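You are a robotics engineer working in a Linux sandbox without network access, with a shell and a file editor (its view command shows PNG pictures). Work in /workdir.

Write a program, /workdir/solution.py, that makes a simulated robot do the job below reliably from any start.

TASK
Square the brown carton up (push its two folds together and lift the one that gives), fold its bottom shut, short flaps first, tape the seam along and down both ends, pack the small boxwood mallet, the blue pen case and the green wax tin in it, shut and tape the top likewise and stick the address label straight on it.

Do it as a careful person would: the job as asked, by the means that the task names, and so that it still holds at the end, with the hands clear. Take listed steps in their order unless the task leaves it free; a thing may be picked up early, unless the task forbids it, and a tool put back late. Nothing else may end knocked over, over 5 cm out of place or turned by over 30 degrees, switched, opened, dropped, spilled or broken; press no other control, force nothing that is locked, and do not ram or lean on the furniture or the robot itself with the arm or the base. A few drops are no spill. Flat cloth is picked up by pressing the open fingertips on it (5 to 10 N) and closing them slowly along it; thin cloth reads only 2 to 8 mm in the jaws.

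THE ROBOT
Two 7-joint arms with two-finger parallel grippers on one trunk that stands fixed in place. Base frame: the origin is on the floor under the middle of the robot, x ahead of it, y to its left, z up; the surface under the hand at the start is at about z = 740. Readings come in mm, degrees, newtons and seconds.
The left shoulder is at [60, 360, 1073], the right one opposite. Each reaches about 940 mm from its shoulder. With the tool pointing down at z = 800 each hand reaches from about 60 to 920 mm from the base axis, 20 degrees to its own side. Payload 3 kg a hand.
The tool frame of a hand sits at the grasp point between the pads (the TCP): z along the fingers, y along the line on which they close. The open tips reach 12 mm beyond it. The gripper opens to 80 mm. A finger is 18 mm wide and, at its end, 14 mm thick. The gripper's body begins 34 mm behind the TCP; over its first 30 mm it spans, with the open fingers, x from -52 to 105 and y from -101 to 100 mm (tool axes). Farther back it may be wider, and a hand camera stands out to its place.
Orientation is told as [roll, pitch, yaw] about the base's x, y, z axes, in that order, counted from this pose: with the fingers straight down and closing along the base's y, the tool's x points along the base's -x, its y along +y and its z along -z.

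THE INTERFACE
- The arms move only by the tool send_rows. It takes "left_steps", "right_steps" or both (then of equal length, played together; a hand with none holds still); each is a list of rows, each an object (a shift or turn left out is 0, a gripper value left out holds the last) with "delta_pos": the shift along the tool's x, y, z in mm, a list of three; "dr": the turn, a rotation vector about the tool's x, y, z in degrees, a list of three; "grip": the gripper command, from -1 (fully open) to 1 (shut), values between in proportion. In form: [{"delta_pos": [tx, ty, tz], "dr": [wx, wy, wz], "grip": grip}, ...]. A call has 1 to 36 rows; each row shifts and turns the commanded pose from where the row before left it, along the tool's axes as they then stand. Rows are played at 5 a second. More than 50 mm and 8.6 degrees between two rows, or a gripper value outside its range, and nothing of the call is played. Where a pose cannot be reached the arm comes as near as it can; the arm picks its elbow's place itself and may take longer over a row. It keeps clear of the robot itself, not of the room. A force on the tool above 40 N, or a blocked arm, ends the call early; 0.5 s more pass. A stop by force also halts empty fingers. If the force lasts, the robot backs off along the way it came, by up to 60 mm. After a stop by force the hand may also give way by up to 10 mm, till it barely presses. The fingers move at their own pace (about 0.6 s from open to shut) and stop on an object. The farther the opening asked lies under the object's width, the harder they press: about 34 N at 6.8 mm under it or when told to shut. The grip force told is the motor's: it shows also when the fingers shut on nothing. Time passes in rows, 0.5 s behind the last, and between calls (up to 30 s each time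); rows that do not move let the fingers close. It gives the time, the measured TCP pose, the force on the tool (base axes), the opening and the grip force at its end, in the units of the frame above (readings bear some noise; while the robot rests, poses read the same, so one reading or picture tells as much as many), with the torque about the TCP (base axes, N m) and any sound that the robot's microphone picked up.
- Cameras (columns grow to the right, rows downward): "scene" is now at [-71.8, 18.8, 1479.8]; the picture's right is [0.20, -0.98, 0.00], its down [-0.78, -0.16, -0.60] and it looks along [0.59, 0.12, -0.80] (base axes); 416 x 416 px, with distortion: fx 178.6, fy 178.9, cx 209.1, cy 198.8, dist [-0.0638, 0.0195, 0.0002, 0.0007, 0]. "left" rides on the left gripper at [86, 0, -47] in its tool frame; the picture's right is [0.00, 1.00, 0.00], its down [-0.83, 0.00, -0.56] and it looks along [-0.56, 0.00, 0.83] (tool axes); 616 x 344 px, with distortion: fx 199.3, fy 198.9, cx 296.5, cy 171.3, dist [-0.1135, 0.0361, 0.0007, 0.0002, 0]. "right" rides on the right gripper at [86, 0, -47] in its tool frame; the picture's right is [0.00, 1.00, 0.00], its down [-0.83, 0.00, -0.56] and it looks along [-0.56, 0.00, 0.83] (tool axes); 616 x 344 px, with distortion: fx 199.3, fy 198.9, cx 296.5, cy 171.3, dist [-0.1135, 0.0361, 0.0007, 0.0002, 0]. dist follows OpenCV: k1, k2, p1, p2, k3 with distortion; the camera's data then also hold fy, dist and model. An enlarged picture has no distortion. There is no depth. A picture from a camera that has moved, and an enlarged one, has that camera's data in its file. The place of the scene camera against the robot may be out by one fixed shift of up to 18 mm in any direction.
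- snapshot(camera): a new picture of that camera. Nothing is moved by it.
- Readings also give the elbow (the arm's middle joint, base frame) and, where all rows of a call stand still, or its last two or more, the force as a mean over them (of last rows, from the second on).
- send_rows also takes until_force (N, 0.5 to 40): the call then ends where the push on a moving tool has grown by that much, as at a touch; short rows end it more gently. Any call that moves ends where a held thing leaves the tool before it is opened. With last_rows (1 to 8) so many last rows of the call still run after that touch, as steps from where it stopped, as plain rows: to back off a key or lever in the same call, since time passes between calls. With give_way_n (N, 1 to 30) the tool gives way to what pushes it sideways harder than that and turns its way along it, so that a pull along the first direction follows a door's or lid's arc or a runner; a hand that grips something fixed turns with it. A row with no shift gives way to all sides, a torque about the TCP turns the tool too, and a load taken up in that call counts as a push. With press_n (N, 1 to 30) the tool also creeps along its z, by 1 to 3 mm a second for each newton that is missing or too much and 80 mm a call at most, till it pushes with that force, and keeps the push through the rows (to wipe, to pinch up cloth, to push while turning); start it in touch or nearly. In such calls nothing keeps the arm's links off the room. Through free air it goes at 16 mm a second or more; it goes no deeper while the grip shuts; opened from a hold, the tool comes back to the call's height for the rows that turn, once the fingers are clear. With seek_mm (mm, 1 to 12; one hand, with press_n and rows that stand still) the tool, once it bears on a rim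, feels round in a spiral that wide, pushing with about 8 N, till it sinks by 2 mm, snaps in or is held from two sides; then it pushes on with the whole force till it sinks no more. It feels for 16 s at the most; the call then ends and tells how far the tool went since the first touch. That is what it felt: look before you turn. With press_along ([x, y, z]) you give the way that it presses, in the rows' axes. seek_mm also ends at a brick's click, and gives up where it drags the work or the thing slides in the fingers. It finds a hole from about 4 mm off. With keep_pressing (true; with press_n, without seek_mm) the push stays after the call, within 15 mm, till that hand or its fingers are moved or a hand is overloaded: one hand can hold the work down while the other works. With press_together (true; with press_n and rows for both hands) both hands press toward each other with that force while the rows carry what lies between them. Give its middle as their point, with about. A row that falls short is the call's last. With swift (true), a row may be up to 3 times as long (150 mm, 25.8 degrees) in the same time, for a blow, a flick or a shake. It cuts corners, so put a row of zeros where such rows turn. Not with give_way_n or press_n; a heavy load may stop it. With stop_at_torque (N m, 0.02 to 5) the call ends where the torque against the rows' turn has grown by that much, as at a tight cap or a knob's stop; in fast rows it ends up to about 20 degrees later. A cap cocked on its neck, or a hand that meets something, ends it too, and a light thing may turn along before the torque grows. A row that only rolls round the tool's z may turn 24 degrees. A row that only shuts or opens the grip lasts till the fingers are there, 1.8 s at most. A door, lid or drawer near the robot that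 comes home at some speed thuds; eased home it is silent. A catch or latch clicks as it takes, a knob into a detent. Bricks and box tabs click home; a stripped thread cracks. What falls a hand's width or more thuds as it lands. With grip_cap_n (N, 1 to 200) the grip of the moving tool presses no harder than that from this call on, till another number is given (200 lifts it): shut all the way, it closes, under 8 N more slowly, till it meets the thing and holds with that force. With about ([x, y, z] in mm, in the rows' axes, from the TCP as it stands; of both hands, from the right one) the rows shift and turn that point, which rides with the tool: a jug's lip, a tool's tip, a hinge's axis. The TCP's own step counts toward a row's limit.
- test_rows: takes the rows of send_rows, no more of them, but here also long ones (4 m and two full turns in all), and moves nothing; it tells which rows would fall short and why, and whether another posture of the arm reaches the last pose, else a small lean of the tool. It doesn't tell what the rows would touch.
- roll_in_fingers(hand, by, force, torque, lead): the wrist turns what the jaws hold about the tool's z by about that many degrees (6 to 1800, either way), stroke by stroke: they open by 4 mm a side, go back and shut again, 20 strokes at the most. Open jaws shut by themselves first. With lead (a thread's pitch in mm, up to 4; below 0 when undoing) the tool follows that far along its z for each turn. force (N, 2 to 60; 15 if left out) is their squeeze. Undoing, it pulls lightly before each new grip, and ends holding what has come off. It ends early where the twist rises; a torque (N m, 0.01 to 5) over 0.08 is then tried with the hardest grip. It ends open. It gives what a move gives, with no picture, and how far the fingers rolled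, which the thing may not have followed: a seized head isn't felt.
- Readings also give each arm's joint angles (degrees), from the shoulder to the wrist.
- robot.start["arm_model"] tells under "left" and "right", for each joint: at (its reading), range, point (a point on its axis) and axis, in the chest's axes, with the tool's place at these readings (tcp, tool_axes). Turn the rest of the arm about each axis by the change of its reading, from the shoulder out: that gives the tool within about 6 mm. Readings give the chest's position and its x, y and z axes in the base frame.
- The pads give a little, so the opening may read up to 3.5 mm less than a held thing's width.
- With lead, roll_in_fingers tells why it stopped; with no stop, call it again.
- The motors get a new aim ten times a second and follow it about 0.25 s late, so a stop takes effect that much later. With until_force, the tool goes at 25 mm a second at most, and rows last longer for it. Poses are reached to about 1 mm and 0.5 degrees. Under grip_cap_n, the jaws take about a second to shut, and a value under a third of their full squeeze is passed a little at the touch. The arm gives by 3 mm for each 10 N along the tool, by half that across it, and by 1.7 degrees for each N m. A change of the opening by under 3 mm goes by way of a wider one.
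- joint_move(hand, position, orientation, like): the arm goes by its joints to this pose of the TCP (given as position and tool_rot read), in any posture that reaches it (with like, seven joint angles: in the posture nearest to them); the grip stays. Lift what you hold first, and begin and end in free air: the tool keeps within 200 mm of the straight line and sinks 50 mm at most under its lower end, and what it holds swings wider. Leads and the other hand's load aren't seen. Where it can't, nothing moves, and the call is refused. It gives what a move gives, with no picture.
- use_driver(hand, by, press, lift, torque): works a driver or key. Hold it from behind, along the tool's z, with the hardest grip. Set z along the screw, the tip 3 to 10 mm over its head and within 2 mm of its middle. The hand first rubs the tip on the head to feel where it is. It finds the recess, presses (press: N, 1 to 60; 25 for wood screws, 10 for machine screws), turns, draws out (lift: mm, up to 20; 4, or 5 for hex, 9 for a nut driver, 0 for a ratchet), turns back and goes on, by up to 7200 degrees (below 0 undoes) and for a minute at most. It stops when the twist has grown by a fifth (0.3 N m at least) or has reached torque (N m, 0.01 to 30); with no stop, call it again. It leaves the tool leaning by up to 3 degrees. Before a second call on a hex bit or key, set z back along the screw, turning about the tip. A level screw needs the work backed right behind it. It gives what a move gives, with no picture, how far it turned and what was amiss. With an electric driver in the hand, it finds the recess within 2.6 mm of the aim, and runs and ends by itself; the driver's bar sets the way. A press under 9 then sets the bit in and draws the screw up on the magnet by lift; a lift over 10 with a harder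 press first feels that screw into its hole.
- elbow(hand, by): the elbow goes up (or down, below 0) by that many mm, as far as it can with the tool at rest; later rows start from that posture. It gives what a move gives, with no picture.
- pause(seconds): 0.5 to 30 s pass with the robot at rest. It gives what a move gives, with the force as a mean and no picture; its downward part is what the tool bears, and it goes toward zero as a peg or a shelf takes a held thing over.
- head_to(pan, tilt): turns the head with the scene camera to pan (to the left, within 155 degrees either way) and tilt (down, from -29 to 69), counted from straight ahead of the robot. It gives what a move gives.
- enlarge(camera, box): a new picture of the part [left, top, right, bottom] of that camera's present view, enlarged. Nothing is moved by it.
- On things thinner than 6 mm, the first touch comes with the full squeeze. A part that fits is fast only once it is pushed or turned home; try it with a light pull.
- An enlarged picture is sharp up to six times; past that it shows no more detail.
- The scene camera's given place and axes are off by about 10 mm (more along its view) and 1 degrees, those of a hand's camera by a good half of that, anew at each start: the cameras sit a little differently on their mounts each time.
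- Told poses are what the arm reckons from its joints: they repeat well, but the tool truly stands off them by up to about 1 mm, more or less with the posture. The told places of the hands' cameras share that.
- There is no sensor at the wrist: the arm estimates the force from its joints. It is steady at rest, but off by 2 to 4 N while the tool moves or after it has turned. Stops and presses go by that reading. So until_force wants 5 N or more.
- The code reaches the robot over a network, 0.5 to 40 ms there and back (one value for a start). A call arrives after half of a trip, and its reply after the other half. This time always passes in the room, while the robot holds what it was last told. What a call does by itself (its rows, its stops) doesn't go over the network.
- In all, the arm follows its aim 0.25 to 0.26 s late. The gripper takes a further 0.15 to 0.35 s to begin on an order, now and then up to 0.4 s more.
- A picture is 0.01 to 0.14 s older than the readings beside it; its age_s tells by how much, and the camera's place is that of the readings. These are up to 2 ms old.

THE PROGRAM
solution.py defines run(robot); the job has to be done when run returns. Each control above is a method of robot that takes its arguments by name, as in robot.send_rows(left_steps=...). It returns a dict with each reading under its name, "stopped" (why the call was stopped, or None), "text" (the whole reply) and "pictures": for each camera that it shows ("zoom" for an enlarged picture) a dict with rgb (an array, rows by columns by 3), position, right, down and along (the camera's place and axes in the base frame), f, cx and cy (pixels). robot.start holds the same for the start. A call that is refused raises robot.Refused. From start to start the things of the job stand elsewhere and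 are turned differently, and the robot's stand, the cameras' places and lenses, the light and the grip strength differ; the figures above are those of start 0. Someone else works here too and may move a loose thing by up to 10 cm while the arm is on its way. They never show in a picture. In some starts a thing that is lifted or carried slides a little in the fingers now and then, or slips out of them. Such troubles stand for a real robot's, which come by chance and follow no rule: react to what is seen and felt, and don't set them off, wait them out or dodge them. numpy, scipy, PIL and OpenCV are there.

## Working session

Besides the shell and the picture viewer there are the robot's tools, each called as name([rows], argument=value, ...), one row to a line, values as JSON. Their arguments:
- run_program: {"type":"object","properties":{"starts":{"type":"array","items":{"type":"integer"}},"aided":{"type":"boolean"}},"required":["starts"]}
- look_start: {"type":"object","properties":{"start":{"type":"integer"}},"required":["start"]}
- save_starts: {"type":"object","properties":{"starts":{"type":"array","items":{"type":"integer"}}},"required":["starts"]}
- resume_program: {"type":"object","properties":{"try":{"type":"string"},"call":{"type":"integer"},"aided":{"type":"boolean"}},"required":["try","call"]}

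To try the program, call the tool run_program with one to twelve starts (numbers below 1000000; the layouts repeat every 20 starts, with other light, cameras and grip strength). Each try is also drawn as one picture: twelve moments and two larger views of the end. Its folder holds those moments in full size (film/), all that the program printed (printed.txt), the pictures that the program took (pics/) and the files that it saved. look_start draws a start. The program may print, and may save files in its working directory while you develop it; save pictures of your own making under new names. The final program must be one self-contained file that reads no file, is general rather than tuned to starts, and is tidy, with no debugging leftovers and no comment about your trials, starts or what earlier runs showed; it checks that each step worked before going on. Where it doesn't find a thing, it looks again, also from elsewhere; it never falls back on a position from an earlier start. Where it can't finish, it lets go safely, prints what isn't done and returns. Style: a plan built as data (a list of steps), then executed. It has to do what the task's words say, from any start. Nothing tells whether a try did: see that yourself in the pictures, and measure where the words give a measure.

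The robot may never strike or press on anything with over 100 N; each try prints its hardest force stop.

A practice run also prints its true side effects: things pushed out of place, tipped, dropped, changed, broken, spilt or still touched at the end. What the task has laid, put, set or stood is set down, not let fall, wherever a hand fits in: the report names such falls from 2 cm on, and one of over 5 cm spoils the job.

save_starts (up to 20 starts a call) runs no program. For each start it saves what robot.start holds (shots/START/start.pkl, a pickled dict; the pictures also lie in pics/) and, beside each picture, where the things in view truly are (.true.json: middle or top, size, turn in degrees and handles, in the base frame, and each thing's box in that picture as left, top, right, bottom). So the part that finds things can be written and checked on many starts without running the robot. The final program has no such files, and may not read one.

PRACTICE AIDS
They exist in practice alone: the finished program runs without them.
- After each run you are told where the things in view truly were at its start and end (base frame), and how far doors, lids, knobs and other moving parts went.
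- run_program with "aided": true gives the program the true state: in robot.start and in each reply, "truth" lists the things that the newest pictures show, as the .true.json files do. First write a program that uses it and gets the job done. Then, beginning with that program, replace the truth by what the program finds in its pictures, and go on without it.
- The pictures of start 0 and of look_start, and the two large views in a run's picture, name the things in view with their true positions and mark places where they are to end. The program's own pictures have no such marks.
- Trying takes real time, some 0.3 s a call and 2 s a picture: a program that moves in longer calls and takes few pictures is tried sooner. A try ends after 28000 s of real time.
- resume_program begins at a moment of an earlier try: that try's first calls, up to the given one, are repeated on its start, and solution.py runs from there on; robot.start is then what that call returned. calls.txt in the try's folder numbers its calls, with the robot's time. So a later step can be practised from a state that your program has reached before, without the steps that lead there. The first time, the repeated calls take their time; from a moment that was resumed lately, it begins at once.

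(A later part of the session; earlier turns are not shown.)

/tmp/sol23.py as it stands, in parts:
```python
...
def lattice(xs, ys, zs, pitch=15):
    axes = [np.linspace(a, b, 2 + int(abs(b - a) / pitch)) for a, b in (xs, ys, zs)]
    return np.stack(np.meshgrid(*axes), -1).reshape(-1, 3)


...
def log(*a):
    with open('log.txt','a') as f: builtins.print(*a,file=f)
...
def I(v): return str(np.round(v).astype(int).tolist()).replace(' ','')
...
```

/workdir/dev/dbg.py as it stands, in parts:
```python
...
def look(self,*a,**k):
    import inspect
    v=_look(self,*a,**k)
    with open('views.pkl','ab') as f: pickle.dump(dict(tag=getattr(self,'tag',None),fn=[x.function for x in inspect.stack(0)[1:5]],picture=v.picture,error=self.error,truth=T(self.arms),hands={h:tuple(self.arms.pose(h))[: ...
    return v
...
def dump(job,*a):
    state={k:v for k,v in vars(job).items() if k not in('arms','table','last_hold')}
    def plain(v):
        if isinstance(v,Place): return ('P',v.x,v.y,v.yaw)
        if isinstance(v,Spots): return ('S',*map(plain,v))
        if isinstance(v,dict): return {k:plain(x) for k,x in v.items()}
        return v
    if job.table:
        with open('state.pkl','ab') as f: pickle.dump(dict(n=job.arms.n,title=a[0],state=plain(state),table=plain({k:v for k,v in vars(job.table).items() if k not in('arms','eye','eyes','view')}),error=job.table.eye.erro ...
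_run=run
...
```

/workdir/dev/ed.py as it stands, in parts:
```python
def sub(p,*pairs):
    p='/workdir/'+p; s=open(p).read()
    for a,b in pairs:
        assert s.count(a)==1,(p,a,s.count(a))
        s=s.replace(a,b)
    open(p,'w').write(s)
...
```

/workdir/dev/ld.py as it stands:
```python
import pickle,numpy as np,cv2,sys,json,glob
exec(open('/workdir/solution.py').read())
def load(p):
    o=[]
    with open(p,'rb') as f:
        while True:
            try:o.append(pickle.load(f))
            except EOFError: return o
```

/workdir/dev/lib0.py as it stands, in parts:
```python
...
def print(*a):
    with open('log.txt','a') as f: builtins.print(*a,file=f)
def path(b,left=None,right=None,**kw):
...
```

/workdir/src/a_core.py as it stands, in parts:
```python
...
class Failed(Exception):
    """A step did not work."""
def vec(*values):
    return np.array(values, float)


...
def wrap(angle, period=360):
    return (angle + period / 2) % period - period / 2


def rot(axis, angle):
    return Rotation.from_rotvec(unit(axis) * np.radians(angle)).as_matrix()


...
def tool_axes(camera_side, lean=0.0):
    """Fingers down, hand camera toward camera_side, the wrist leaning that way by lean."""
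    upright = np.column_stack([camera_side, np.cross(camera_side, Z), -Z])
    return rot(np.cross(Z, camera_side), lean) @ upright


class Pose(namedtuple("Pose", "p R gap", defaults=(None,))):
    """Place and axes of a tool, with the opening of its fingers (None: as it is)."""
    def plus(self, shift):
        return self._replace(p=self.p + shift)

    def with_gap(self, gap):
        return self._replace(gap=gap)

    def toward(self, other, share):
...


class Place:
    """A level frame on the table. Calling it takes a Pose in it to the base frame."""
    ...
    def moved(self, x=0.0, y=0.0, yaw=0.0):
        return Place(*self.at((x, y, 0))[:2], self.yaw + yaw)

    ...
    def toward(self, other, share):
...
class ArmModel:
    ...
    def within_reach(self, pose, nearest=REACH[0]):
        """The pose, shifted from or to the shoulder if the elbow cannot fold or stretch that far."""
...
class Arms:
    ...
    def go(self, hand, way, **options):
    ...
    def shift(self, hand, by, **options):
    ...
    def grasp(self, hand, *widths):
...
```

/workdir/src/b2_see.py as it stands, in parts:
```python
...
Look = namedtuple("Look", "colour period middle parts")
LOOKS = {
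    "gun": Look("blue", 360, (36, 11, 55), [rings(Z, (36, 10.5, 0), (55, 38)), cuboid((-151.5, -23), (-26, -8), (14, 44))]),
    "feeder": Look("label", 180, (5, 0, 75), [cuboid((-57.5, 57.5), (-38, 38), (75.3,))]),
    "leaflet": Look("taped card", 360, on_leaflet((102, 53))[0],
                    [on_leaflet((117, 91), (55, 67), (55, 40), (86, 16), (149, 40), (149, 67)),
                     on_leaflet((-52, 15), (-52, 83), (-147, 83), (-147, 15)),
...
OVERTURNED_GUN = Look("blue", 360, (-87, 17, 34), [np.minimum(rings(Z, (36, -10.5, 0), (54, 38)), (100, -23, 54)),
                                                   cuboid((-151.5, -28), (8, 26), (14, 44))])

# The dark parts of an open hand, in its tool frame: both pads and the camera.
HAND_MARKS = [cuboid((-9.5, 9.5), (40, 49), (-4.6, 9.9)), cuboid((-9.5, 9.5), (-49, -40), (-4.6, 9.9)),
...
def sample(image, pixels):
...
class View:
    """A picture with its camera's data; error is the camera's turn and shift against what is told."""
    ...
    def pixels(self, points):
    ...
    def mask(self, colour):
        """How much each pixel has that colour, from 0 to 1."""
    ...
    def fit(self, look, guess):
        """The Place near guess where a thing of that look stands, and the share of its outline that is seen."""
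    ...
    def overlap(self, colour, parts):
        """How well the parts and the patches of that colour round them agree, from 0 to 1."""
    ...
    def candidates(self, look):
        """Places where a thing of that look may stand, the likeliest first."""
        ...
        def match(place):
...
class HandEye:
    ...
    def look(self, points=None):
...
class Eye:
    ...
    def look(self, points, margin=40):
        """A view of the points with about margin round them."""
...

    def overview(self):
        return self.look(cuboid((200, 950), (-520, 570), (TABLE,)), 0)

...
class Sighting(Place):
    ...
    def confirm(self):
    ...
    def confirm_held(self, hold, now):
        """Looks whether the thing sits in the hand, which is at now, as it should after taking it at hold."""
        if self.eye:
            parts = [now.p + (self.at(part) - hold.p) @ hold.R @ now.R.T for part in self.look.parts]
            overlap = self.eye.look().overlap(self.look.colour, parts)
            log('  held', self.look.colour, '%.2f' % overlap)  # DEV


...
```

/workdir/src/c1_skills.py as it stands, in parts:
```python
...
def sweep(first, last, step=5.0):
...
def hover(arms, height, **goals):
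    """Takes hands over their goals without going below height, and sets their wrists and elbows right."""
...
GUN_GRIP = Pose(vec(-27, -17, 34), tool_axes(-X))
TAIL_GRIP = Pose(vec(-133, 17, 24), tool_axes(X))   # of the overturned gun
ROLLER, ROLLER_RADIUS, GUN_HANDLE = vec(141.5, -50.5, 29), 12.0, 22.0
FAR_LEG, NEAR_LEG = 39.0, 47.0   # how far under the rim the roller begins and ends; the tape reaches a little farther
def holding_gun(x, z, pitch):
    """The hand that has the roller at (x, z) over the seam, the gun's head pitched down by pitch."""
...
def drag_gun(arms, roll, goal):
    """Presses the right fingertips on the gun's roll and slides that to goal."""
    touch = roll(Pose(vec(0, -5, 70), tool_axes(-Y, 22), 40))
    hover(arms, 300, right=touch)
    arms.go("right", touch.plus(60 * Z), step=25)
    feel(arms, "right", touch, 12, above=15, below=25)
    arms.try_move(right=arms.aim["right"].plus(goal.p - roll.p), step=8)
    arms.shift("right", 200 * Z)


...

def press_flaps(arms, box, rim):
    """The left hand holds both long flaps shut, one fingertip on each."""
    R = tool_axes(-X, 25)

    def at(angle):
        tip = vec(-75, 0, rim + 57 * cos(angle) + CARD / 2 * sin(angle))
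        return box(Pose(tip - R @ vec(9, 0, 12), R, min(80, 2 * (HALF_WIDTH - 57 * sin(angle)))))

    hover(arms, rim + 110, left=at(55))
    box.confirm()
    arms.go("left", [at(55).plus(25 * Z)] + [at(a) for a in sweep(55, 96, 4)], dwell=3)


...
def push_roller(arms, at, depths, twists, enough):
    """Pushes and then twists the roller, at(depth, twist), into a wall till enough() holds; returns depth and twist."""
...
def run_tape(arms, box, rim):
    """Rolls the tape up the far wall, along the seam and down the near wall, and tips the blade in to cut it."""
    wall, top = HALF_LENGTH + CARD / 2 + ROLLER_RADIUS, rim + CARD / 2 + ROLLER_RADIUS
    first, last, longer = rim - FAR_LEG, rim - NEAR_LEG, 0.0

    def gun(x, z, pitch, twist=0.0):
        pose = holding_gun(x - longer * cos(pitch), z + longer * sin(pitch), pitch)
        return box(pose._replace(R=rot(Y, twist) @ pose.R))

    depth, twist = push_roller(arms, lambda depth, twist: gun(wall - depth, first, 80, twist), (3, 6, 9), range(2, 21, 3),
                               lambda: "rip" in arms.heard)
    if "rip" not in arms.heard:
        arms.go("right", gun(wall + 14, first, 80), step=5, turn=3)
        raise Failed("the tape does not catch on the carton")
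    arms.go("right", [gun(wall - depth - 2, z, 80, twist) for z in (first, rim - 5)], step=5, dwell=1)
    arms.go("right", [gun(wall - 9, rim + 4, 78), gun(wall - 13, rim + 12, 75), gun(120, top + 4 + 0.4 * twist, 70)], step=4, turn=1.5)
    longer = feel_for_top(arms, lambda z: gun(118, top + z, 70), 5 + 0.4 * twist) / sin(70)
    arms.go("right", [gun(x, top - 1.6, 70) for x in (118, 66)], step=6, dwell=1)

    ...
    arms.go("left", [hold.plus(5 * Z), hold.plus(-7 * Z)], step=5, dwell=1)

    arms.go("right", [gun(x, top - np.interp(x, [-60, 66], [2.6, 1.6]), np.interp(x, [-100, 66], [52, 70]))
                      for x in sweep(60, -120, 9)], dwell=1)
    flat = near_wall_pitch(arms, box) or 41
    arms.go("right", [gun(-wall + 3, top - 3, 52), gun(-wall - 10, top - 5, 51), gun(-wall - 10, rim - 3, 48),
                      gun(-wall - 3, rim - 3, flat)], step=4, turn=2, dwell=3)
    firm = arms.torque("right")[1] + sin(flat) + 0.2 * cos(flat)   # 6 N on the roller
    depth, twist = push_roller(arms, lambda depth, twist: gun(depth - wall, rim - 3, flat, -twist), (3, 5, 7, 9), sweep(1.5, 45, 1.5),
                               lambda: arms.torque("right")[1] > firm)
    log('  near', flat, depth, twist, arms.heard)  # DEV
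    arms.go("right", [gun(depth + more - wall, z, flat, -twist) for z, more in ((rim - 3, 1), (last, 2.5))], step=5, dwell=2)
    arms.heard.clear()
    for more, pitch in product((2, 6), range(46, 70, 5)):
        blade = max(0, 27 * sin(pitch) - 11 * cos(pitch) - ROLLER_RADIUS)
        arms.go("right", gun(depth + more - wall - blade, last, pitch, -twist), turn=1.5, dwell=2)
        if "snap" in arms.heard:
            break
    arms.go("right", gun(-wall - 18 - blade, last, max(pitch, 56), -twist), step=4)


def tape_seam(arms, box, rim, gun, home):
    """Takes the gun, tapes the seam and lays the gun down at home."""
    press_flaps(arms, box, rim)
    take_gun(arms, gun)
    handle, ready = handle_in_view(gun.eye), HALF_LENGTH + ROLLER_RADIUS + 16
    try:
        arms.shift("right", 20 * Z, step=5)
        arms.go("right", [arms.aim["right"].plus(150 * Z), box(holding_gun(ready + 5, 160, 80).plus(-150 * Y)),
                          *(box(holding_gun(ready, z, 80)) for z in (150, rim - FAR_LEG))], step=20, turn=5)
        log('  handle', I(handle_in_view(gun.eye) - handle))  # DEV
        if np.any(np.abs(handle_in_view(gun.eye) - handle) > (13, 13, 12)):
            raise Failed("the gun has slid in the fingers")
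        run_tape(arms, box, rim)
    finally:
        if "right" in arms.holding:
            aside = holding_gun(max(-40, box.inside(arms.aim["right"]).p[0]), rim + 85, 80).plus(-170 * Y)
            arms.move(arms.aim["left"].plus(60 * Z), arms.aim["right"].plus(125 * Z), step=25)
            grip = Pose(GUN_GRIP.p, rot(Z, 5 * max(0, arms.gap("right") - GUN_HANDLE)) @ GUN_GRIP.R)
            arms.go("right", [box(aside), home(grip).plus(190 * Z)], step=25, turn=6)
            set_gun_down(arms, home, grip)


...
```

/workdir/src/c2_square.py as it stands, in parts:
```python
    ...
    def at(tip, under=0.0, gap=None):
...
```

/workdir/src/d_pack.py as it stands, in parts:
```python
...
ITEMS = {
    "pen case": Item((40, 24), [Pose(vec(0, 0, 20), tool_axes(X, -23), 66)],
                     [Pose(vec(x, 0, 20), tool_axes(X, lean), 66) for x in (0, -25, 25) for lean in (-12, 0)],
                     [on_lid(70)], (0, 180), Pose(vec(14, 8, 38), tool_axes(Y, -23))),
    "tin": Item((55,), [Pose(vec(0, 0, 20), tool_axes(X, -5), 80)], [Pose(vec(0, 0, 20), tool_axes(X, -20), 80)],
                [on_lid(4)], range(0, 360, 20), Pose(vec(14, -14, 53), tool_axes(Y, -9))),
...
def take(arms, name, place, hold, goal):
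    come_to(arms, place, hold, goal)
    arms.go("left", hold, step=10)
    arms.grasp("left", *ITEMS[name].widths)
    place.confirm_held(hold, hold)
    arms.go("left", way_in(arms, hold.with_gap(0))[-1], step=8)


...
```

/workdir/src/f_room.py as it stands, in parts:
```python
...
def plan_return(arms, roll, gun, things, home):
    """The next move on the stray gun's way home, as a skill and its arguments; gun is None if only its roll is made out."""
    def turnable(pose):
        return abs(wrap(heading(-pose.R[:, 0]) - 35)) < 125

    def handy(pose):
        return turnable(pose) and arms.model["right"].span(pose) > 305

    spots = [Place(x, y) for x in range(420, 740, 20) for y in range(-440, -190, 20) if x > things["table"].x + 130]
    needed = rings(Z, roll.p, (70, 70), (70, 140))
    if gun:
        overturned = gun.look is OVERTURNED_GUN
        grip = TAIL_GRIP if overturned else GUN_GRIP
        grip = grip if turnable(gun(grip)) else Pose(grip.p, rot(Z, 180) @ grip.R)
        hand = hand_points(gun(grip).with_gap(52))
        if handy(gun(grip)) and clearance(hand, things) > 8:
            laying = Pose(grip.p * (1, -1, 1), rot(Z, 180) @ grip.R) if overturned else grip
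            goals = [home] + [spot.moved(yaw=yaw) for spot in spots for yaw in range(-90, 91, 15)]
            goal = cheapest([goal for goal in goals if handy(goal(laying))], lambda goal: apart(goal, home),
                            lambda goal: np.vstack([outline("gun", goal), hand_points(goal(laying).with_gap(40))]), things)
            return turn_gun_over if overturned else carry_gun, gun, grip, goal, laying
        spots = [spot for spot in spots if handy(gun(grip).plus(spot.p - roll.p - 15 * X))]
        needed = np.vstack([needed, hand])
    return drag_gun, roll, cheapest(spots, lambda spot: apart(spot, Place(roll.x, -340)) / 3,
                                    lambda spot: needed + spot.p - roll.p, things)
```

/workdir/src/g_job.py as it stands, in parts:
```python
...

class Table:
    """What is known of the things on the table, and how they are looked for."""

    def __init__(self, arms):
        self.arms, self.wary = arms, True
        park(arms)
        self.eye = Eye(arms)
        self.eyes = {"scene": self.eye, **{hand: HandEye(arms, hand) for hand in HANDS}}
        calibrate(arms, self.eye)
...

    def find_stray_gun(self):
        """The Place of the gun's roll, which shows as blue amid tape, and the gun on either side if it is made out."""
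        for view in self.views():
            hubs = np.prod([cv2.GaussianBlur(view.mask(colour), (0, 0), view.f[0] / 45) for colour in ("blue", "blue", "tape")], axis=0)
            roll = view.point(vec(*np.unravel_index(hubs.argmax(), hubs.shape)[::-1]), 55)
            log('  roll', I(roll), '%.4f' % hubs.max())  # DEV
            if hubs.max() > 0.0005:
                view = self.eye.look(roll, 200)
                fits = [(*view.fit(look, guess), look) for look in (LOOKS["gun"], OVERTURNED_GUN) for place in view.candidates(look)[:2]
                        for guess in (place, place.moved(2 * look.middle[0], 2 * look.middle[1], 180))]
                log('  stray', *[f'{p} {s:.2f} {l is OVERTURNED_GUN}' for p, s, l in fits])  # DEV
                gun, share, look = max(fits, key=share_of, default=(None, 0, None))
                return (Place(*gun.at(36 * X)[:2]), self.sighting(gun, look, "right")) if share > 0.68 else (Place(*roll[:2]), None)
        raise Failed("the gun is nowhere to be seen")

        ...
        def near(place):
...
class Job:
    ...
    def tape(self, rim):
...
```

View /workdir/view/g.png

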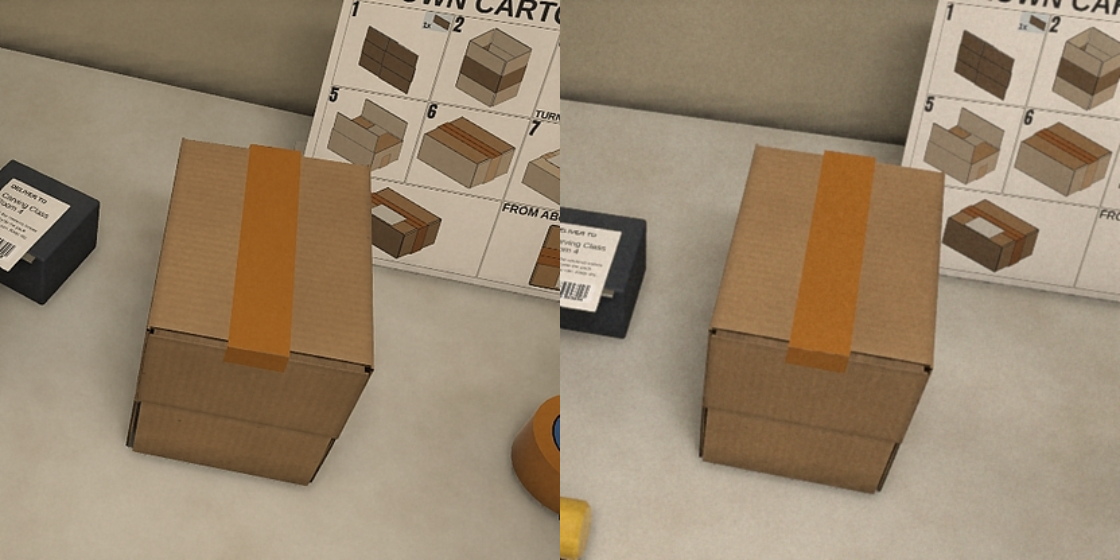

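```bash
cd /workdir; cat > /tmp/h.py <<'E'
exec(open('/workdir/dev/ld.py').read())
import re
for d in sys.argv[1:]:
  R=[json.loads(l) for l in open(f'/workdir/runs/{d}/replies.jsonl')]
  L=open(f'/workdir/runs/{d}/log.txt').read().split('\n')
  for i,l in enumerate(L):
    if not l.startswith('  near'): continue
    j=i-1
    while 'push_roller' in L[j]: j-=1
    a,b=int(L[j].split()[0]),int(L[i-1].split()[0]); out=[]; t0=R[a-1]['right_wrist_torque'][1]
    C=[t for r in R[:a] for t in r.get('truth',[]) if t['name']=='brown carton'][-1]
    rim=187 if C['centre'][2]>830 else 103
    box=Place(*C['centre'][:2],C['yaw']).moved(y=-86.6 if rim==103 else 86.6); box=Place(box.x,box.y,wrap(box.yaw,180))
    for n in [a,a+4]+list(range(a+10,min(b,a+26),8))+list(range(max(a+5,min(b,a+26)),b+2)):
        r=R[n-1]; g=[t for t in r.get('truth',[]) if t['name']=='blue tape gun']
        if not g: continue
        c=np.array(g[0]['centre']); v=np.array(g[0]['handles'][0])-c; v=v@box.R; c=(c-box.p)@box.R
        p=np.degrees(np.arctan2(v[2],-v[0]))+np.degrees(np.arctan2(17,93))
        head=rot(Y,p)@X; up=np.cross(-Y,head); ro=c+141.5*head-50.5*up
        out.append(f"{ro[0]+135.75:.0f},{ro[2]-rim:.0f}/{r['right_wrist_torque'][1]-t0:.1f}")
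    print(d[-2:],l[7:16],*out)
E
python3 /tmp/h.py 091_start{42,53,48,47,51,49,56}
```

```text
42 38 9 45.0 -4,-2/0.0 2,-6/0.5 1,-8/0.7 2,-5/0.6 3,-2/0.3 2,-2/0.4 2,-3/0.3 2,-1/0.5 3,0/0.7 11,8/0.2 19,15/-0.2 20,16/-0.2 23,19/-0.1 46,14/-0.9
42 38 9 1.5  -5,-3/0.0 3,-6/0.7 3,-7/0.9 5,-50/0.8
42 35 9 1.5  -3,-2/0.0 0,-9/0.7 2,-8/0.8 2,-52/0.8
53 38 9 45.0 -5,-3/0.0 2,-8/0.7 2,-7/0.5 2,-5/0.5 1,-4/0.1 3,-3/0.0 2,-3/0.0 2,-1/0.7 4,2/0.6 12,9/-0.0 19,14/-0.3 22,17/-0.2 25,20/-0.1 46,13/-0.9
53 38 9 0 [' -2,-4/0.0 3,-10/0.8 3,-56/0.9
53 41 9 3.0  -2,-4/0.0 1,-9/0.7 3,-8/0.9 3,-53/0.6
48 41 9 45.0 -3,-2/0.0 1,-8/0.3 1,-8/0.3 1,-6/0.2 -1,-5/0.0 1,-4/0.1 1,-4/-0.0 2,-2/0.1 2,-3/0.6 2,-1/0.8 10,8/-0.2 11,7/0.2 22,14/-0.4 49,14/-0.8
48 38 9 42.0 -1,-3/0.0 -1,-13/0.4 1,-11/0.4 1,-9/0.2 -1,-7/0.1 -1,-7/0.1 -0,-7/0.0 -2,-8/0.1 1,-6/0.5 1,-5/0.7 3,-4/1.2 2,-49/1.4
47 41 9 37.5 -4,-5/0.0 1,-10/0.5 1,-10/0.7 2,-7/0.5 0,-6/0.3 0,-6/0.3 1,-5/0.5 2,-5/0.9 3,-49/1.0
47 38 9 37.5 1,-6/0.0 2,-16/0.3 2,-13/0.2 2,-12/0.1 1,-11/0.2 2,-10/0.5 4,-8/0.8 7,-5/1.0 6,-51/1.0
51 41 9 37.5 -2,-3/0.0 1,-10/0.6 -0,-10/0.5 1,-6/0.5 3,-4/0.4 3,-4/0.3 0,-5/0.6 3,-3/1.2 3,-49/1.2
51 38 9 36.0 -0,-3/0.0 2,-10/0.4 1,-10/0.6 0,-9/0.4 1,-7/0.3 0,-7/0.6 2,-5/1.1 3,-50/1.1
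49 26 9 39.0 -5,-5/0.0 0,-14/0.4 2,-11/0.5 2,-8/0.2 0,-7/0.1 2,-7/0.0 2,-6/0.3 3,-3/0.6 4,-1/0.7 5,-45/0.8
49 26 9 36.0 -0,-3/0.0 2,-16/0.4 1,-16/0.2 2,-12/0.2 1,-11/0.2 1,-10/0.4 3,-8/0.7 4,-51/0.6
56 29 9 0 [' -1,-3/0.0 3,-10/0.7 3,-56/0.7
56 29 9 0 [' -2,-4/0.0 2,-10/0.7 1,-58/0.7
```

```bash
cd /workdir; cat > /tmp/h.py <<'E'
exec(open('/workdir/dev/ld.py').read())
import re
res={}
for d in sorted(glob.glob('/workdir/runs/091_*')):
  H={h['n']:h for h in load(d+'/hand.pkl') if h['cam']=='left'}
  L=open(d+'/log.txt').read().split('\n'); n=0
  for l in L:
    if l[:1].isdigit(): n=int(l.split()[0])
    m=re.match(r'  seen (pen case|tin|mallet) \((.*?)\)',l)
    if m: name=m[1]; place=Place(*map(float,m[2].split(','))); hold=None
    if l.startswith('  held'):
        h=H[min(k for k in H if k>n)]; now=Pose(*h['hands']['left'][:2]); first=hold is None; hold=hold or now
        v=View(h['picture'],np.r_[0,0,0,now.R@h['eye'][0]],h['eye'][1]); look=LOOKS[name]
        o=[v.overlap(look.colour,[now.p+(place.at(p+s*X)-hold.p)@hold.R@now.R.T for p in look.parts]) for s in (0,-50,50)]
        res.setdefault((name,first),[]).append('%.0f(%.0f,%.0f)'%tuple(100*np.array(o)))
for k,v in res.items(): print(k,*v)
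E
python3 /tmp/h.py
```

```text
('mallet', True) 71(52,49) 0(0,0) 65(50,47) 0(0,0) 72(54,60) 89(60,64) 0(0,0) 69(48,48) 47(35,26) 0(0,0) 63(42,43) 71(52,53) 73(53,53) 73(44,21) 73(51,49) 69(50,51) 0(0,0) 69(46,49) 55(18,61) 73(52,54) 63(46,48) 74(56,14) 0(0,0) 73(51,53) 0(0,0) 73(51,51) 0(0,0) 76(53,53)
('pen case', True) 80(55,57) 69(47,51) 80(58,56) 74(51,48) 78(52,59) 71(51,49) 75(56,52) 81(54,59) 82(55,59)
('pen case', False) 78(56,57) 74(54,52) 80(58,55) 68(50,39) 77(51,58) 72(51,49) 79(55,56) 82(53,60) 81(55,59)
('tin', True) 51(11,4) 25(1,1) 63(5,10) 53(11,5) 59(12,7) 35(1,1) 55(8,10) 47(7,3) 49(11,4)
('tin', False) 49(11,4) 48(2,2) 65(5,11) 57(10,7) 69(12,12) 41(1,2) 60(11,7) 45(7,3) 50(12,4)
('mallet', False) 59(44,44) 48(30,33) 70(49,51) 63(38,45) 69(47,49) 67(47,51) 69(47,51) 55(38,41) 77(53,54)
```

```bash
cd /workdir; cat > /tmp/p.py <<'E'
import sys; sys.path.insert(0,'/workdir/dev')
from ed import sub
sub('src/b2_see.py',
('''            parts = [now.p + (self.at(part) - hold.p) @ hold.R @ now.R.T for part in self.look.parts]
            overlap = self.eye.look().overlap(self.look.colour, parts)
            log('  held', self.look.colour, '%.2f' % overlap)  # DEV
''','''            view = self.eye.look()
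            overlaps = [view.overlap(self.look.colour, [now.p + (self.at(part + way * X) - hold.p) @ hold.R @ now.R.T
                                                        for part in self.look.parts]) for way in (0, -50, 50)]
            log('  held', self.look.colour, np.round(overlaps, 2))  # DEV
            if np.argmax(overlaps):
                raise Failed("it sits off its middle in the fingers")
'''),
('''# The dark parts of an open hand''','''# On edge, the gun stands on its roll and its tail, with the side plate to the right of its Place.
EDGE_PITCH = 20.5
EDGE_AXES = rot(Y, -EDGE_PITCH) @ rot(X, -90)


def on_edge(points):
    return (points - 29 * Z) @ EDGE_AXES.T + 49 * Z


GUN_ON_EDGE = Look("blue", 360, on_edge(vec(-87, -17, 29)), [on_edge(LOOKS["gun"].parts[1])])

# The dark parts of an open hand'''))
sub('src/d_pack.py',
('''    arms.go("left", hold, step=10)
    arms.grasp("left", *ITEMS[name].widths)
    place.confirm_held(hold, hold)
''','''    arms.go("left", hold, step=10, until_force=20)
    arms.grasp("left", *ITEMS[name].widths)
'''))
sub('src/c1_skills.py',
('''ROLLER, ROLLER_RADIUS, GUN_HANDLE''','''EDGE_GRIP = Pose(on_edge(vec(-80, -17, 29)), tool_axes(-X, EDGE_PITCH))
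ROLLER, ROLLER_RADIUS, GUN_HANDLE'''),
('''    arms.go("right", touch.plus(60 * Z), step=25)
''','''    arms.go("right", touch.plus(120 * Z), step=25)
    arms.go("right", touch.plus(15 * Z), until_force=12)
'''),
('''def press_flaps(''','''def tip_gun_over(arms, gun, grip, goal, laying):
    """Carries the gun that stands on edge to beside goal, and leans it over till it lies down on its side plate."""
    hover(arms, 300, right=gun(grip).with_gap(70))
    arms.go("right", [arms.model["right"].within_reach(gun(grip).plus(150 * Z)), gun(grip).plus(45 * Z)])
    gun.confirm()
    arms.go("right", gun(grip), step=12)
    arms.grasp("right", GUN_HANDLE + 8)
    arms.shift("right", 60 * Z, step=12)
    hover(arms, 300, right=goal(laying))
    arms.go("right", goal(laying).plus(70 * Z))
    edge, turns = rot(Z, EDGE_PITCH) @ (49 * Y), [rot(rot(Z, EDGE_PITCH) @ X, angle) for angle in sweep(0, 40)]
    way = [goal(Pose(edge + turn @ (laying.p - edge) + 2 * Z, turn @ laying.R)) for turn in turns]
    arms.go("right", way + [way[-1].with_gap(gap) for gap in sweep(30, 80, 10)], step=10, dwell=3)
    arms.shift("right", -60 * way[-1].R[:, 2], step=4)


def press_flaps('''),
('''    depth, twist = push_roller(arms, lambda depth, twist: gun(wall - depth, first, 80, twist), (3, 6, 9), range(2, 21, 3),
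''','''    def near(depth, z, pitch, twist):
        return gun(depth - wall, z - 0.2 * twist, pitch, -twist)   # as the handle turns in the jaws, the roller rises

    depth, twist = push_roller(arms, lambda depth, twist: gun(wall - depth, first, 80, twist), (3, 6, 9), range(2, 21, 3),
'''),
('''gun(depth - wall, rim - 3, flat, -twist), (3, 5''','''near(depth, rim - 3, flat, twist), (3, 5'''),
('''[gun(depth + more - wall, z, flat, -twist) for''','''[near(depth + more, z, flat, twist) for'''),
('''gun(depth + more - wall - blade, last, pitch, -twist)''','''near(depth + more - blade, last, pitch, twist)'''),
('''gun(-wall - 18 - blade, last, max(pitch, 56), -twist)''','''near(-18 - blade, last, max(pitch, 56), twist)'''),
('''        arms.shift("right", 20 * Z, step=5)
        arms.go("right", [arms.aim["right"].plus(150 * Z), box(holding_gun(ready + 5, 160, 80).plus(-150 * Y)),
                          *(box(holding_gun(ready, z, 80)) for z in (150, rim - FAR_LEG))], step=20, turn=5)
''','''        raise_gun(arms, gun, box(holding_gun(ready + 5, 160, 80).plus(-150 * Y)))
        arms.go("right", [box(holding_gun(ready, z, 80)) for z in (150, rim - FAR_LEG)], step=20)
'''),
('''def tape_seam(''','''def raise_gun(arms, gun, goal):
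    """Tips the gun up on its roller before lifting it: held level, its weight turns it in a weak grip."""
    level, corner = arms.aim["right"], gun.at((149, -58, 2))
    turned = [level.toward(goal, share).R for share in sweep(0, 0.5, 0.04)]
    tipped = [Pose(corner + R @ level.R.T @ (level.p - corner) + 2 * Z, R) for R in turned]
    arms.go("right", [*tipped, tipped[-1].plus(140 * Z), goal], step=20, turn=5)


def tape_seam('''))
sub('src/f_room.py',
('''        overturned = gun.look is OVERTURNED_GUN
        grip = TAIL_GRIP if overturned else GUN_GRIP
''','''        skill, grip = ((turn_gun_over, TAIL_GRIP) if gun.look is OVERTURNED_GUN else
                       (tip_gun_over, EDGE_GRIP) if gun.look is GUN_ON_EDGE else (carry_gun, GUN_GRIP))
'''),
('''            laying = Pose(grip.p * (1, -1, 1), rot(Z, 180) @ grip.R) if overturned else grip
''','''            laying = {carry_gun: grip, turn_gun_over: Pose(grip.p * (1, -1, 1), rot(Z, 180) @ grip.R),
                      tip_gun_over: Pose(rot(Z, EDGE_PITCH) @ (grip.p + 78 * Y), rot(Z, EDGE_PITCH) @ grip.R)}[skill]
'''),
('''            return turn_gun_over if overturned else carry_gun, gun, grip, goal, laying''','''            return skill, gun, grip, goal, laying'''))
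sub('src/g_job.py',
('''                fits = [(*view.fit(look, guess), look) for look in (LOOKS["gun"], OVERTURNED_GUN) for place in view.candidates(look)[:2]
                        for guess in (place, place.moved(2 * look.middle[0], 2 * look.middle[1], 180))]
                log('  stray', *[f'{p} {s:.2f} {l is OVERTURNED_GUN}' for p, s, l in fits])  # DEV
                gun, share, look = max(fits, key=share_of, default=(None, 0, None))
''','''                gun, share, look = max(gun_fits(view), key=share_of, default=(None, 0, None))
                log('  stray', *[f'{p} {s:.2f} {l.middle[1]:.0f}' for p, s, l in gun_fits(view) if s > 0.4])  # DEV
'''),
('''and the gun on either side if it is made out.''','''and the gun itself if it is made out.'''),
('''class Table:''','''def gun_fits(view):
    """Fits of the gun on either side and on edge; on edge, its roller has to show high up, in the colour of tape."""
    for look in (LOOKS["gun"], OVERTURNED_GUN, GUN_ON_EDGE):
        for place in view.candidates(look)[:2]:
            for guess in (place, place.moved(2 * look.middle[0], 2 * look.middle[1], 180)):
                gun, share = view.fit(look, guess)
                if look is GUN_ON_EDGE:
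                    head = on_edge(lattice((10, ROLLER[0]), (-45, -45), (22, 36)))
                    share *= 1.2 * sample(view.mask("taped card"), view.pixels(gun.at(head))).mean()
                yield gun, share, look


class Table:'''))
E
python3 /tmp/p.py; : > /tmp/e.py; dev/mk /tmp/e.py
cat > /tmp/h.py <<'E'
exec(open('/workdir/dev/ld.py').read())
for f in sorted(glob.glob('/workdir/runs/0[7-9]*/log.txt')):
    if '  stray' not in open(f).read(): continue
    last=None
    for v in load(f.replace('log.txt','views.pkl')):
        if v['fn'][0]!='find_stray_gun' or 'overview' in v['fn']: continue
        g=v['truth'].get('blue tape gun') or dict(centre=[0,0],yaw=0,tilt=-1)
        if g['centre']==last: continue
        last=g['centre']
        col=load(f.replace('log.txt','state.pkl'))[0]['colour']
        view=View(v['picture'],v['error'],col); F=list(gun_fits(view))
        best=[max([x for x in F if x[2] is l],key=share_of,default=(None,0)) for l in (LOOKS['gun'],OVERTURNED_GUN,GUN_ON_EDGE)]
        print(f.split('/')[3].replace('start',''),I(g['centre'][:2]),round(g['yaw']),'t',round(g['tilt']),*['%.2f'%b[1] for b in best],max(best,key=share_of)[0])
E
python3 /tmp/h.py
```

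```text
072_1 [0,0] 0 t -1 0.97 0.62 0.17 (716,-444,5)
076_5 [539,-288] -25 t 176 0.00 0.82 0.05 (536,-286,-24)
076_5 [534,-197] -22 t 176 0.00 0.86 0.09 (531,-195,-23)
076_5 [534,-198] -15 t 180 0.00 0.85 0.04 (536,-197,-15)
076_5 [533,-202] -6 t 176 0.00 0.84 0.01 (528,-202,-7)
077_5 [534,-197] -22 t 176 0.00 0.86 0.08 (531,-195,-22)
077_5 [508,-280] -23 t 176 0.00 0.84 0.06 (504,-278,-23)
077_5 [552,-442] 21 t 0 0.97 0.58 0.47 (554,-443,21)
077_5 [564,-129] -6 t 176 0.00 0.85 0.07 (559,-128,-7)
077_5 [563,-141] -6 t 180 0.00 0.96 0.04 (564,-141,-6)
077_5 [562,-254] -6 t 176 0.00 0.70 0.02 (557,-254,-8)
077_5 [562,-245] -13 t 176 0.00 0.83 0.02 (559,-245,-13)
077_5 [547,-269] -13 t 176 0.00 0.84 0.02 (543,-269,-14)
078_12 [507,-363] 6 t 0 0.97 0.62 0.29 (504,-362,6)
078_12 [508,-362] 6 t 0 0.97 0.62 0.32 (505,-362,6)
078_12 [509,-363] 5 t 0 0.97 0.62 0.32 (505,-362,6)
078_15 [434,-394] -9 t 0 0.95 0.58 0.13 (432,-395,-9)
078_15 [433,-394] -10 t 0 0.96 0.59 0.11 (432,-394,-9)
078_3 [555,-398] 20 t 0 0.98 0.57 0.23 (554,-397,20)
078_3 [555,-399] 20 t 0 0.98 0.56 0.40 (554,-398,20)
078_6 [609,-393] 7 t 0 0.97 0.63 0.33 (609,-392,8)
083_20 [556,-112] -176 t 0 0.87 0.57 0.18 (555,-112,-177)
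083_20 [557,-336] -176 t 0 0.93 0.61 0.10 (557,-336,-176)
083_20 [421,-419] -30 t 0 1.00 0.57 0.14 (421,-421,-30)
083_20 [419,-415] 10 t 0 0.97 0.56 0.35 (419,-416,10)
083_27 [515,-325] 17 t 0 0.97 0.58 0.27 (514,-324,17)
083_28 [479,-431] 50 t 176 0.28 0.71 0.00 (475,-427,47)
083_28 [420,-342] -60 t 0 0.98 0.63 0.14 (418,-342,-60)
083_31 [460,-405] 15 t 0 0.97 0.56 0.30 (459,-405,15)
083_31 [460,-406] 15 t 0 0.98 0.56 0.29 (459,-406,15)
083_31 [459,-406] 15 t 0 0.97 0.56 0.31 (458,-406,15)
083_31 [452,-426] 14 t 0 0.98 0.56 0.28 (451,-425,14)
083_31 [605,-217] -118 t 180 0.34 0.77 0.13 (605,-218,-117)
083_31 [502,-304] -118 t 176 0.24 0.72 0.00 (503,-301,-113)
083_31 [483,-400] 15 t 0 0.97 0.56 0.28 (482,-400,15)
083_38 [569,-316] 13 t 0 0.97 0.61 0.36 (569,-317,13)
086_20 [419,-418] 10 t 0 0.97 0.56 0.38 (420,-419,10)
086_23 [554,-413] 19 t 0 0.98 0.57 0.39 (553,-413,19)
086_23 [557,-399] 20 t 0 0.98 0.57 0.34 (556,-399,20)
086_23 [564,-394] 20 t 0 0.97 0.57 0.41 (563,-394,20)
086_23 [564,-396] 20 t 0 0.98 0.57 0.29 (563,-396,20)
086_25 [544,-444] 21 t 0 0.97 0.57 0.28 (544,-445,21)
086_25 [545,-444] 22 t 0 0.97 0.58 0.27 (544,-445,22)
086_26 [609,-396] 7 t 0 0.97 0.62 0.33 (608,-395,8)
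086_27 [520,-367] 32 t 0 0.97 0.66 0.52 (518,-366,32)
086_27 [501,-320] 15 t 0 0.97 0.60 0.23 (500,-320,15)
086_35 [308,-450] 69 t 176 0.15 0.70 0.00 (308,-448,66)
086_35 [401,-419] 69 t 176 0.14 0.76 0.00 (402,-415,65)
086_35 [441,-397] -60 t 0 0.99 0.62 0.14 (441,-399,-60)
086_35 [436,-393] -10 t 0 0.97 0.57 0.15 (437,-395,-10)
091_43 [399,-152] -44 t 90 0.16 0.31 1.10 (398,-151,-44)
091_43 [412,-152] -47 t 90 0.15 0.31 1.12 (412,-152,-47)
091_43 [424,-153] -50 t 90 0.16 0.29 1.17 (423,-153,-50)
091_43 [426,-153] -51 t 90 0.17 0.29 1.17 (425,-153,-51)
091_43 [435,-154] -53 t 90 0.14 0.30 1.08 (434,-154,-53)
091_43 [436,-154] -54 t 90 0.20 0.29 1.09 (436,-154,-54)
091_43 [439,-154] -54 t 90 0.17 0.28 1.09 (438,-154,-54)
091_43 [445,-155] -55 t 90 0.20 0.37 1.09 (444,-155,-56)
091_46 [0,0] 0 t -1 0.26 0.19 0.66 (918,109,-135)
091_48 [424,-347] 26 t 0 0.97 0.59 0.52 (424,-347,26)
091_48 [424,-349] 26 t 0 0.97 0.61 0.53 (424,-350,26)
091_48 [425,-347] 26 t 0 0.97 0.60 0.52 (425,-348,26)
091_48 [426,-347] 26 t 0 0.97 0.58 0.48 (426,-348,26)
091_48 [425,-349] 26 t 0 0.97 0.59 0.52 (425,-350,26)
091_56 [581,-452] 29 t 0 0.98 0.57 0.40 (581,-452,29)
091_56 [559,-389] 12 t 0 0.97 0.58 0.26 (559,-389,12)
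```

```bash
cd /workdir; sed -i 's/share \*= 1.2 \* sample/share *= sample/' src/g_job.py; dev/resume 091_start43 'FAIL tape the bottom' 'tape the bottom'
```

```text
call 266
```

resume_program(try="091_start43", call=266, aided=true)

```text
start 43: the program ran to its end; ended at 672 s after 63 calls; force stops 0; side effects: none; picture: runs/092_start43/film.png
truly, at the start (base frame, mm): brown carton middle [399.0, 3.0, 742.0], turned -65.0 degrees; small boxwood mallet middle [374.0, 316.0, 765.0], turned 25.0 degrees; brown carton inside top [359.0, -15.0, 828.0], turned -65.0 degrees; blue pen case middle [525.0, 265.0, 752.0], turned 113.0 degrees; green wax tin middle [652.0, 94.0, 752.0], turned -110.0 degrees; address label middle [645.0, 288.0, 815.0], turned -107.0 degrees; brown carton back top flap middle [555.0, -112.0, 752.0], turned to 0.0 degrees (shut 90.0, open 0.0); brown carton front top flap middle [484.0, 42.0, 742.0], turned to 0.0 degrees (shut 90.0, open 0.0); brown carton back wall middle [470.0, -151.0, 752.0], turned to 178.0 degrees (shut 90.0, open 0.0); brown carton left top flap middle [466.0, 73.0, 749.0], turned to 0.0 degrees (shut 90.0, open 0.0); brown carton left wall middle [385.0, 35.0, 749.0], turned to 2.0 degrees (shut 90.0, open 0.0); brown carton back bottom flap middle [384.0, -190.0, 752.0], turned to 0.0 degrees (shut 90.0, open 0.0); brown carton front bottom flap middle [314.0, -36.0, 742.0], turned to 0.0 degrees (shut 90.0, open 0.0); brown carton left bottom flap middle [303.0, -2.0, 749.0], turned to 0.0 degrees (shut 90.0, open 0.0); label feeder middle [670.0, 280.0, 777.0], turned -107.0 degrees; blue tape gun middle [554.0, -400.0, 769.0], turned 20.0 degrees
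truly, at the end (base frame, mm): brown carton middle [552.0, 47.0, 876.0], turned -180.0 degrees; small boxwood mallet middle [374.0, 316.0, 765.0], turned 25.0 degrees; brown carton inside top [552.0, -40.0, 921.0], turned -180.0 degrees; blue pen case middle [477.0, 338.0, 752.0], turned 166.0 degrees; green wax tin middle [552.0, 394.0, 752.0], turned -110.0 degrees; address label middle [645.0, 288.0, 815.0], turned -107.0 degrees; brown carton back bottom flap middle [552.0, -83.0, 927.0], turned to 89.8 degrees (shut 90.0, open 0.0); brown carton back wall middle [553.0, -127.0, 876.0], turned to 90.1 degrees (shut 90.0, open 0.0); brown carton right bottom flap middle [473.0, -40.0, 923.0], turned to 89.9 degrees (shut 90.0, open 0.0); blue tape gun middle [552.0, -399.0, 769.0], turned 20.0 degrees; brown carton right wall middle [430.0, -40.0, 876.0], turned to 89.9 degrees (shut 90.0, open 0.0); brown carton front bottom flap middle [552.0, 4.0, 927.0], turned to 90.1 degrees (shut 90.0, open 0.0); brown carton left bottom flap middle [631.0, -39.0, 923.0], turned to 89.9 degrees (shut 90.0, open 0.0); brown carton back top flap middle [553.0, -127.0, 783.0], turned to -0.1 degrees (shut 90.0, open 0.0); label feeder middle [670.0, 280.0, 777.0], turned -107.0 degrees
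truly, parts that move: brown carton back top flap turns from 90 (shut) to 0 (open) degrees: 0 at the start, -0.9 to 1.7 on the way, -0.1 at the end; brown carton front top flap turns from 90 (shut) to 0 (open) degrees: 0 at the start, 0 to 2.8 on the way, 0.8 at the end; brown carton back wall turns from 90 (shut) to 0 (open) degrees: 178 at the start, 45 to 178 on the way, 90.1 at the end; brown carton left top flap turns from 90 (shut) to 0 (open) degrees: 0 at the start, 0 to 0 on the way, 0 at the end; brown carton left wall turns from 90 (shut) to 0 (open) degrees: 2 at the start, 2 to 135 on the way, 89.9 at the end; brown carton back bottom flap turns from 90 (shut) to 0 (open) degrees: 0 at the start, -49.7 to 90.3 on the way, 89.8 at the end; brown carton front bottom flap turns from 90 (shut) to 0 (open) degrees: 0 at the start, -49.5 to 90.3 on the way, 90.1 at the end; brown carton left bottom flap turns from 90 (shut) to 0 (open) degrees: 0 at the start, 0 to 108 on the way, 89.9 at the end
```

```bash
cd /workdir; cat > dev/f <<'E'
#!/bin/bash
sed 's/ [a-z][a-z]:-\?[0-9]*//g' /workdir/runs/$1/log.txt | grep -v " hover \| swing \| feel\|^  top\|far_look" | cut -c1-${2:-150}
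E
chmod +x dev/f; dev/f 092_start43 110 | grep -A22 -m1 "  roll"; cp -r src dev/bak_10; : > /tmp/e.py; dev/mk /tmp/e.py
```

```text
  roll [375,-128,795] 0.0235
  stray (398,-151,-44) 0.93 -0
  return tip_gun_over (398,-151,-44) (552,-398,20)
279 tip_gun_over t578 r[340,-95,822] F[2,2,-1] g70 
  confirm blue [0.8,1.8,0.7] 0.60
281 tip_gun_over t580 r[340,-95,777] F[1,3,-3] g70 
282 grasp t582 r[340,-95,777] F[2,3,-3] g34 
283 tip_gun_over t583 r[340,-95,838] F[1,2,-7] g34 
287 tip_gun_over t595 r[440,-392,849] F[1,-3,3] g34 
288 tip_gun_over t603 r[460,-414,788] F[1,-1,0] g80 
289 tip_gun_over t607 r[468,-456,831] F[1,0,0] g80 
  roll [528,-314,795] 0.0785
  stray (521,-352,32) 0.98 11 (571,-296,-149) 0.49 11 (369,-447,-148) 0.56 17 (539,-380,32) 0.57 17
  return carry_gun (521,-352,32) (552,-398,20)
296 take_gun t618 r[494,-390,830] F[1,0,1] g52 
  confirm blue [0.6,-3.0,0.1] 0.60
298 take_gun t621 r[494,-389,774] F[2,-2,0] g26 
299 take_gun t622 r[507,-380,773] F[0,-2,0] g26 
300 take_gun t625 r[512,-378,774] F[-1,-2,-2] g22 IN[-28,17,5] 
301 grasp t626 lF[-4,2,-3] r[512,-378,774] F[-1,-2,-1] g22 
302 carry_gun t627 r[512,-378,833] F[2,-1,-4] g22 
305 set_gun_down t632 r[532,-424,799] F[1,-1,-3] g22 
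306 set_gun_down t634 r[532,-425,774] F[1,0,-2] g22 
```

```bash
cd /workdir; sed -i 's/GUN_HANDLE + 8)/GUN_HANDLE + 12)/; s/sweep(30, 80, 10)\], step=10, dwell=3/sweep(35, 80, 10)], step=10, dwell=3/' src/c1_skills.py; : > /tmp/e.py; dev/mk /tmp/e.py; python3 -c "exec(open('solution.py').read())"
```

```text
(no output)
```

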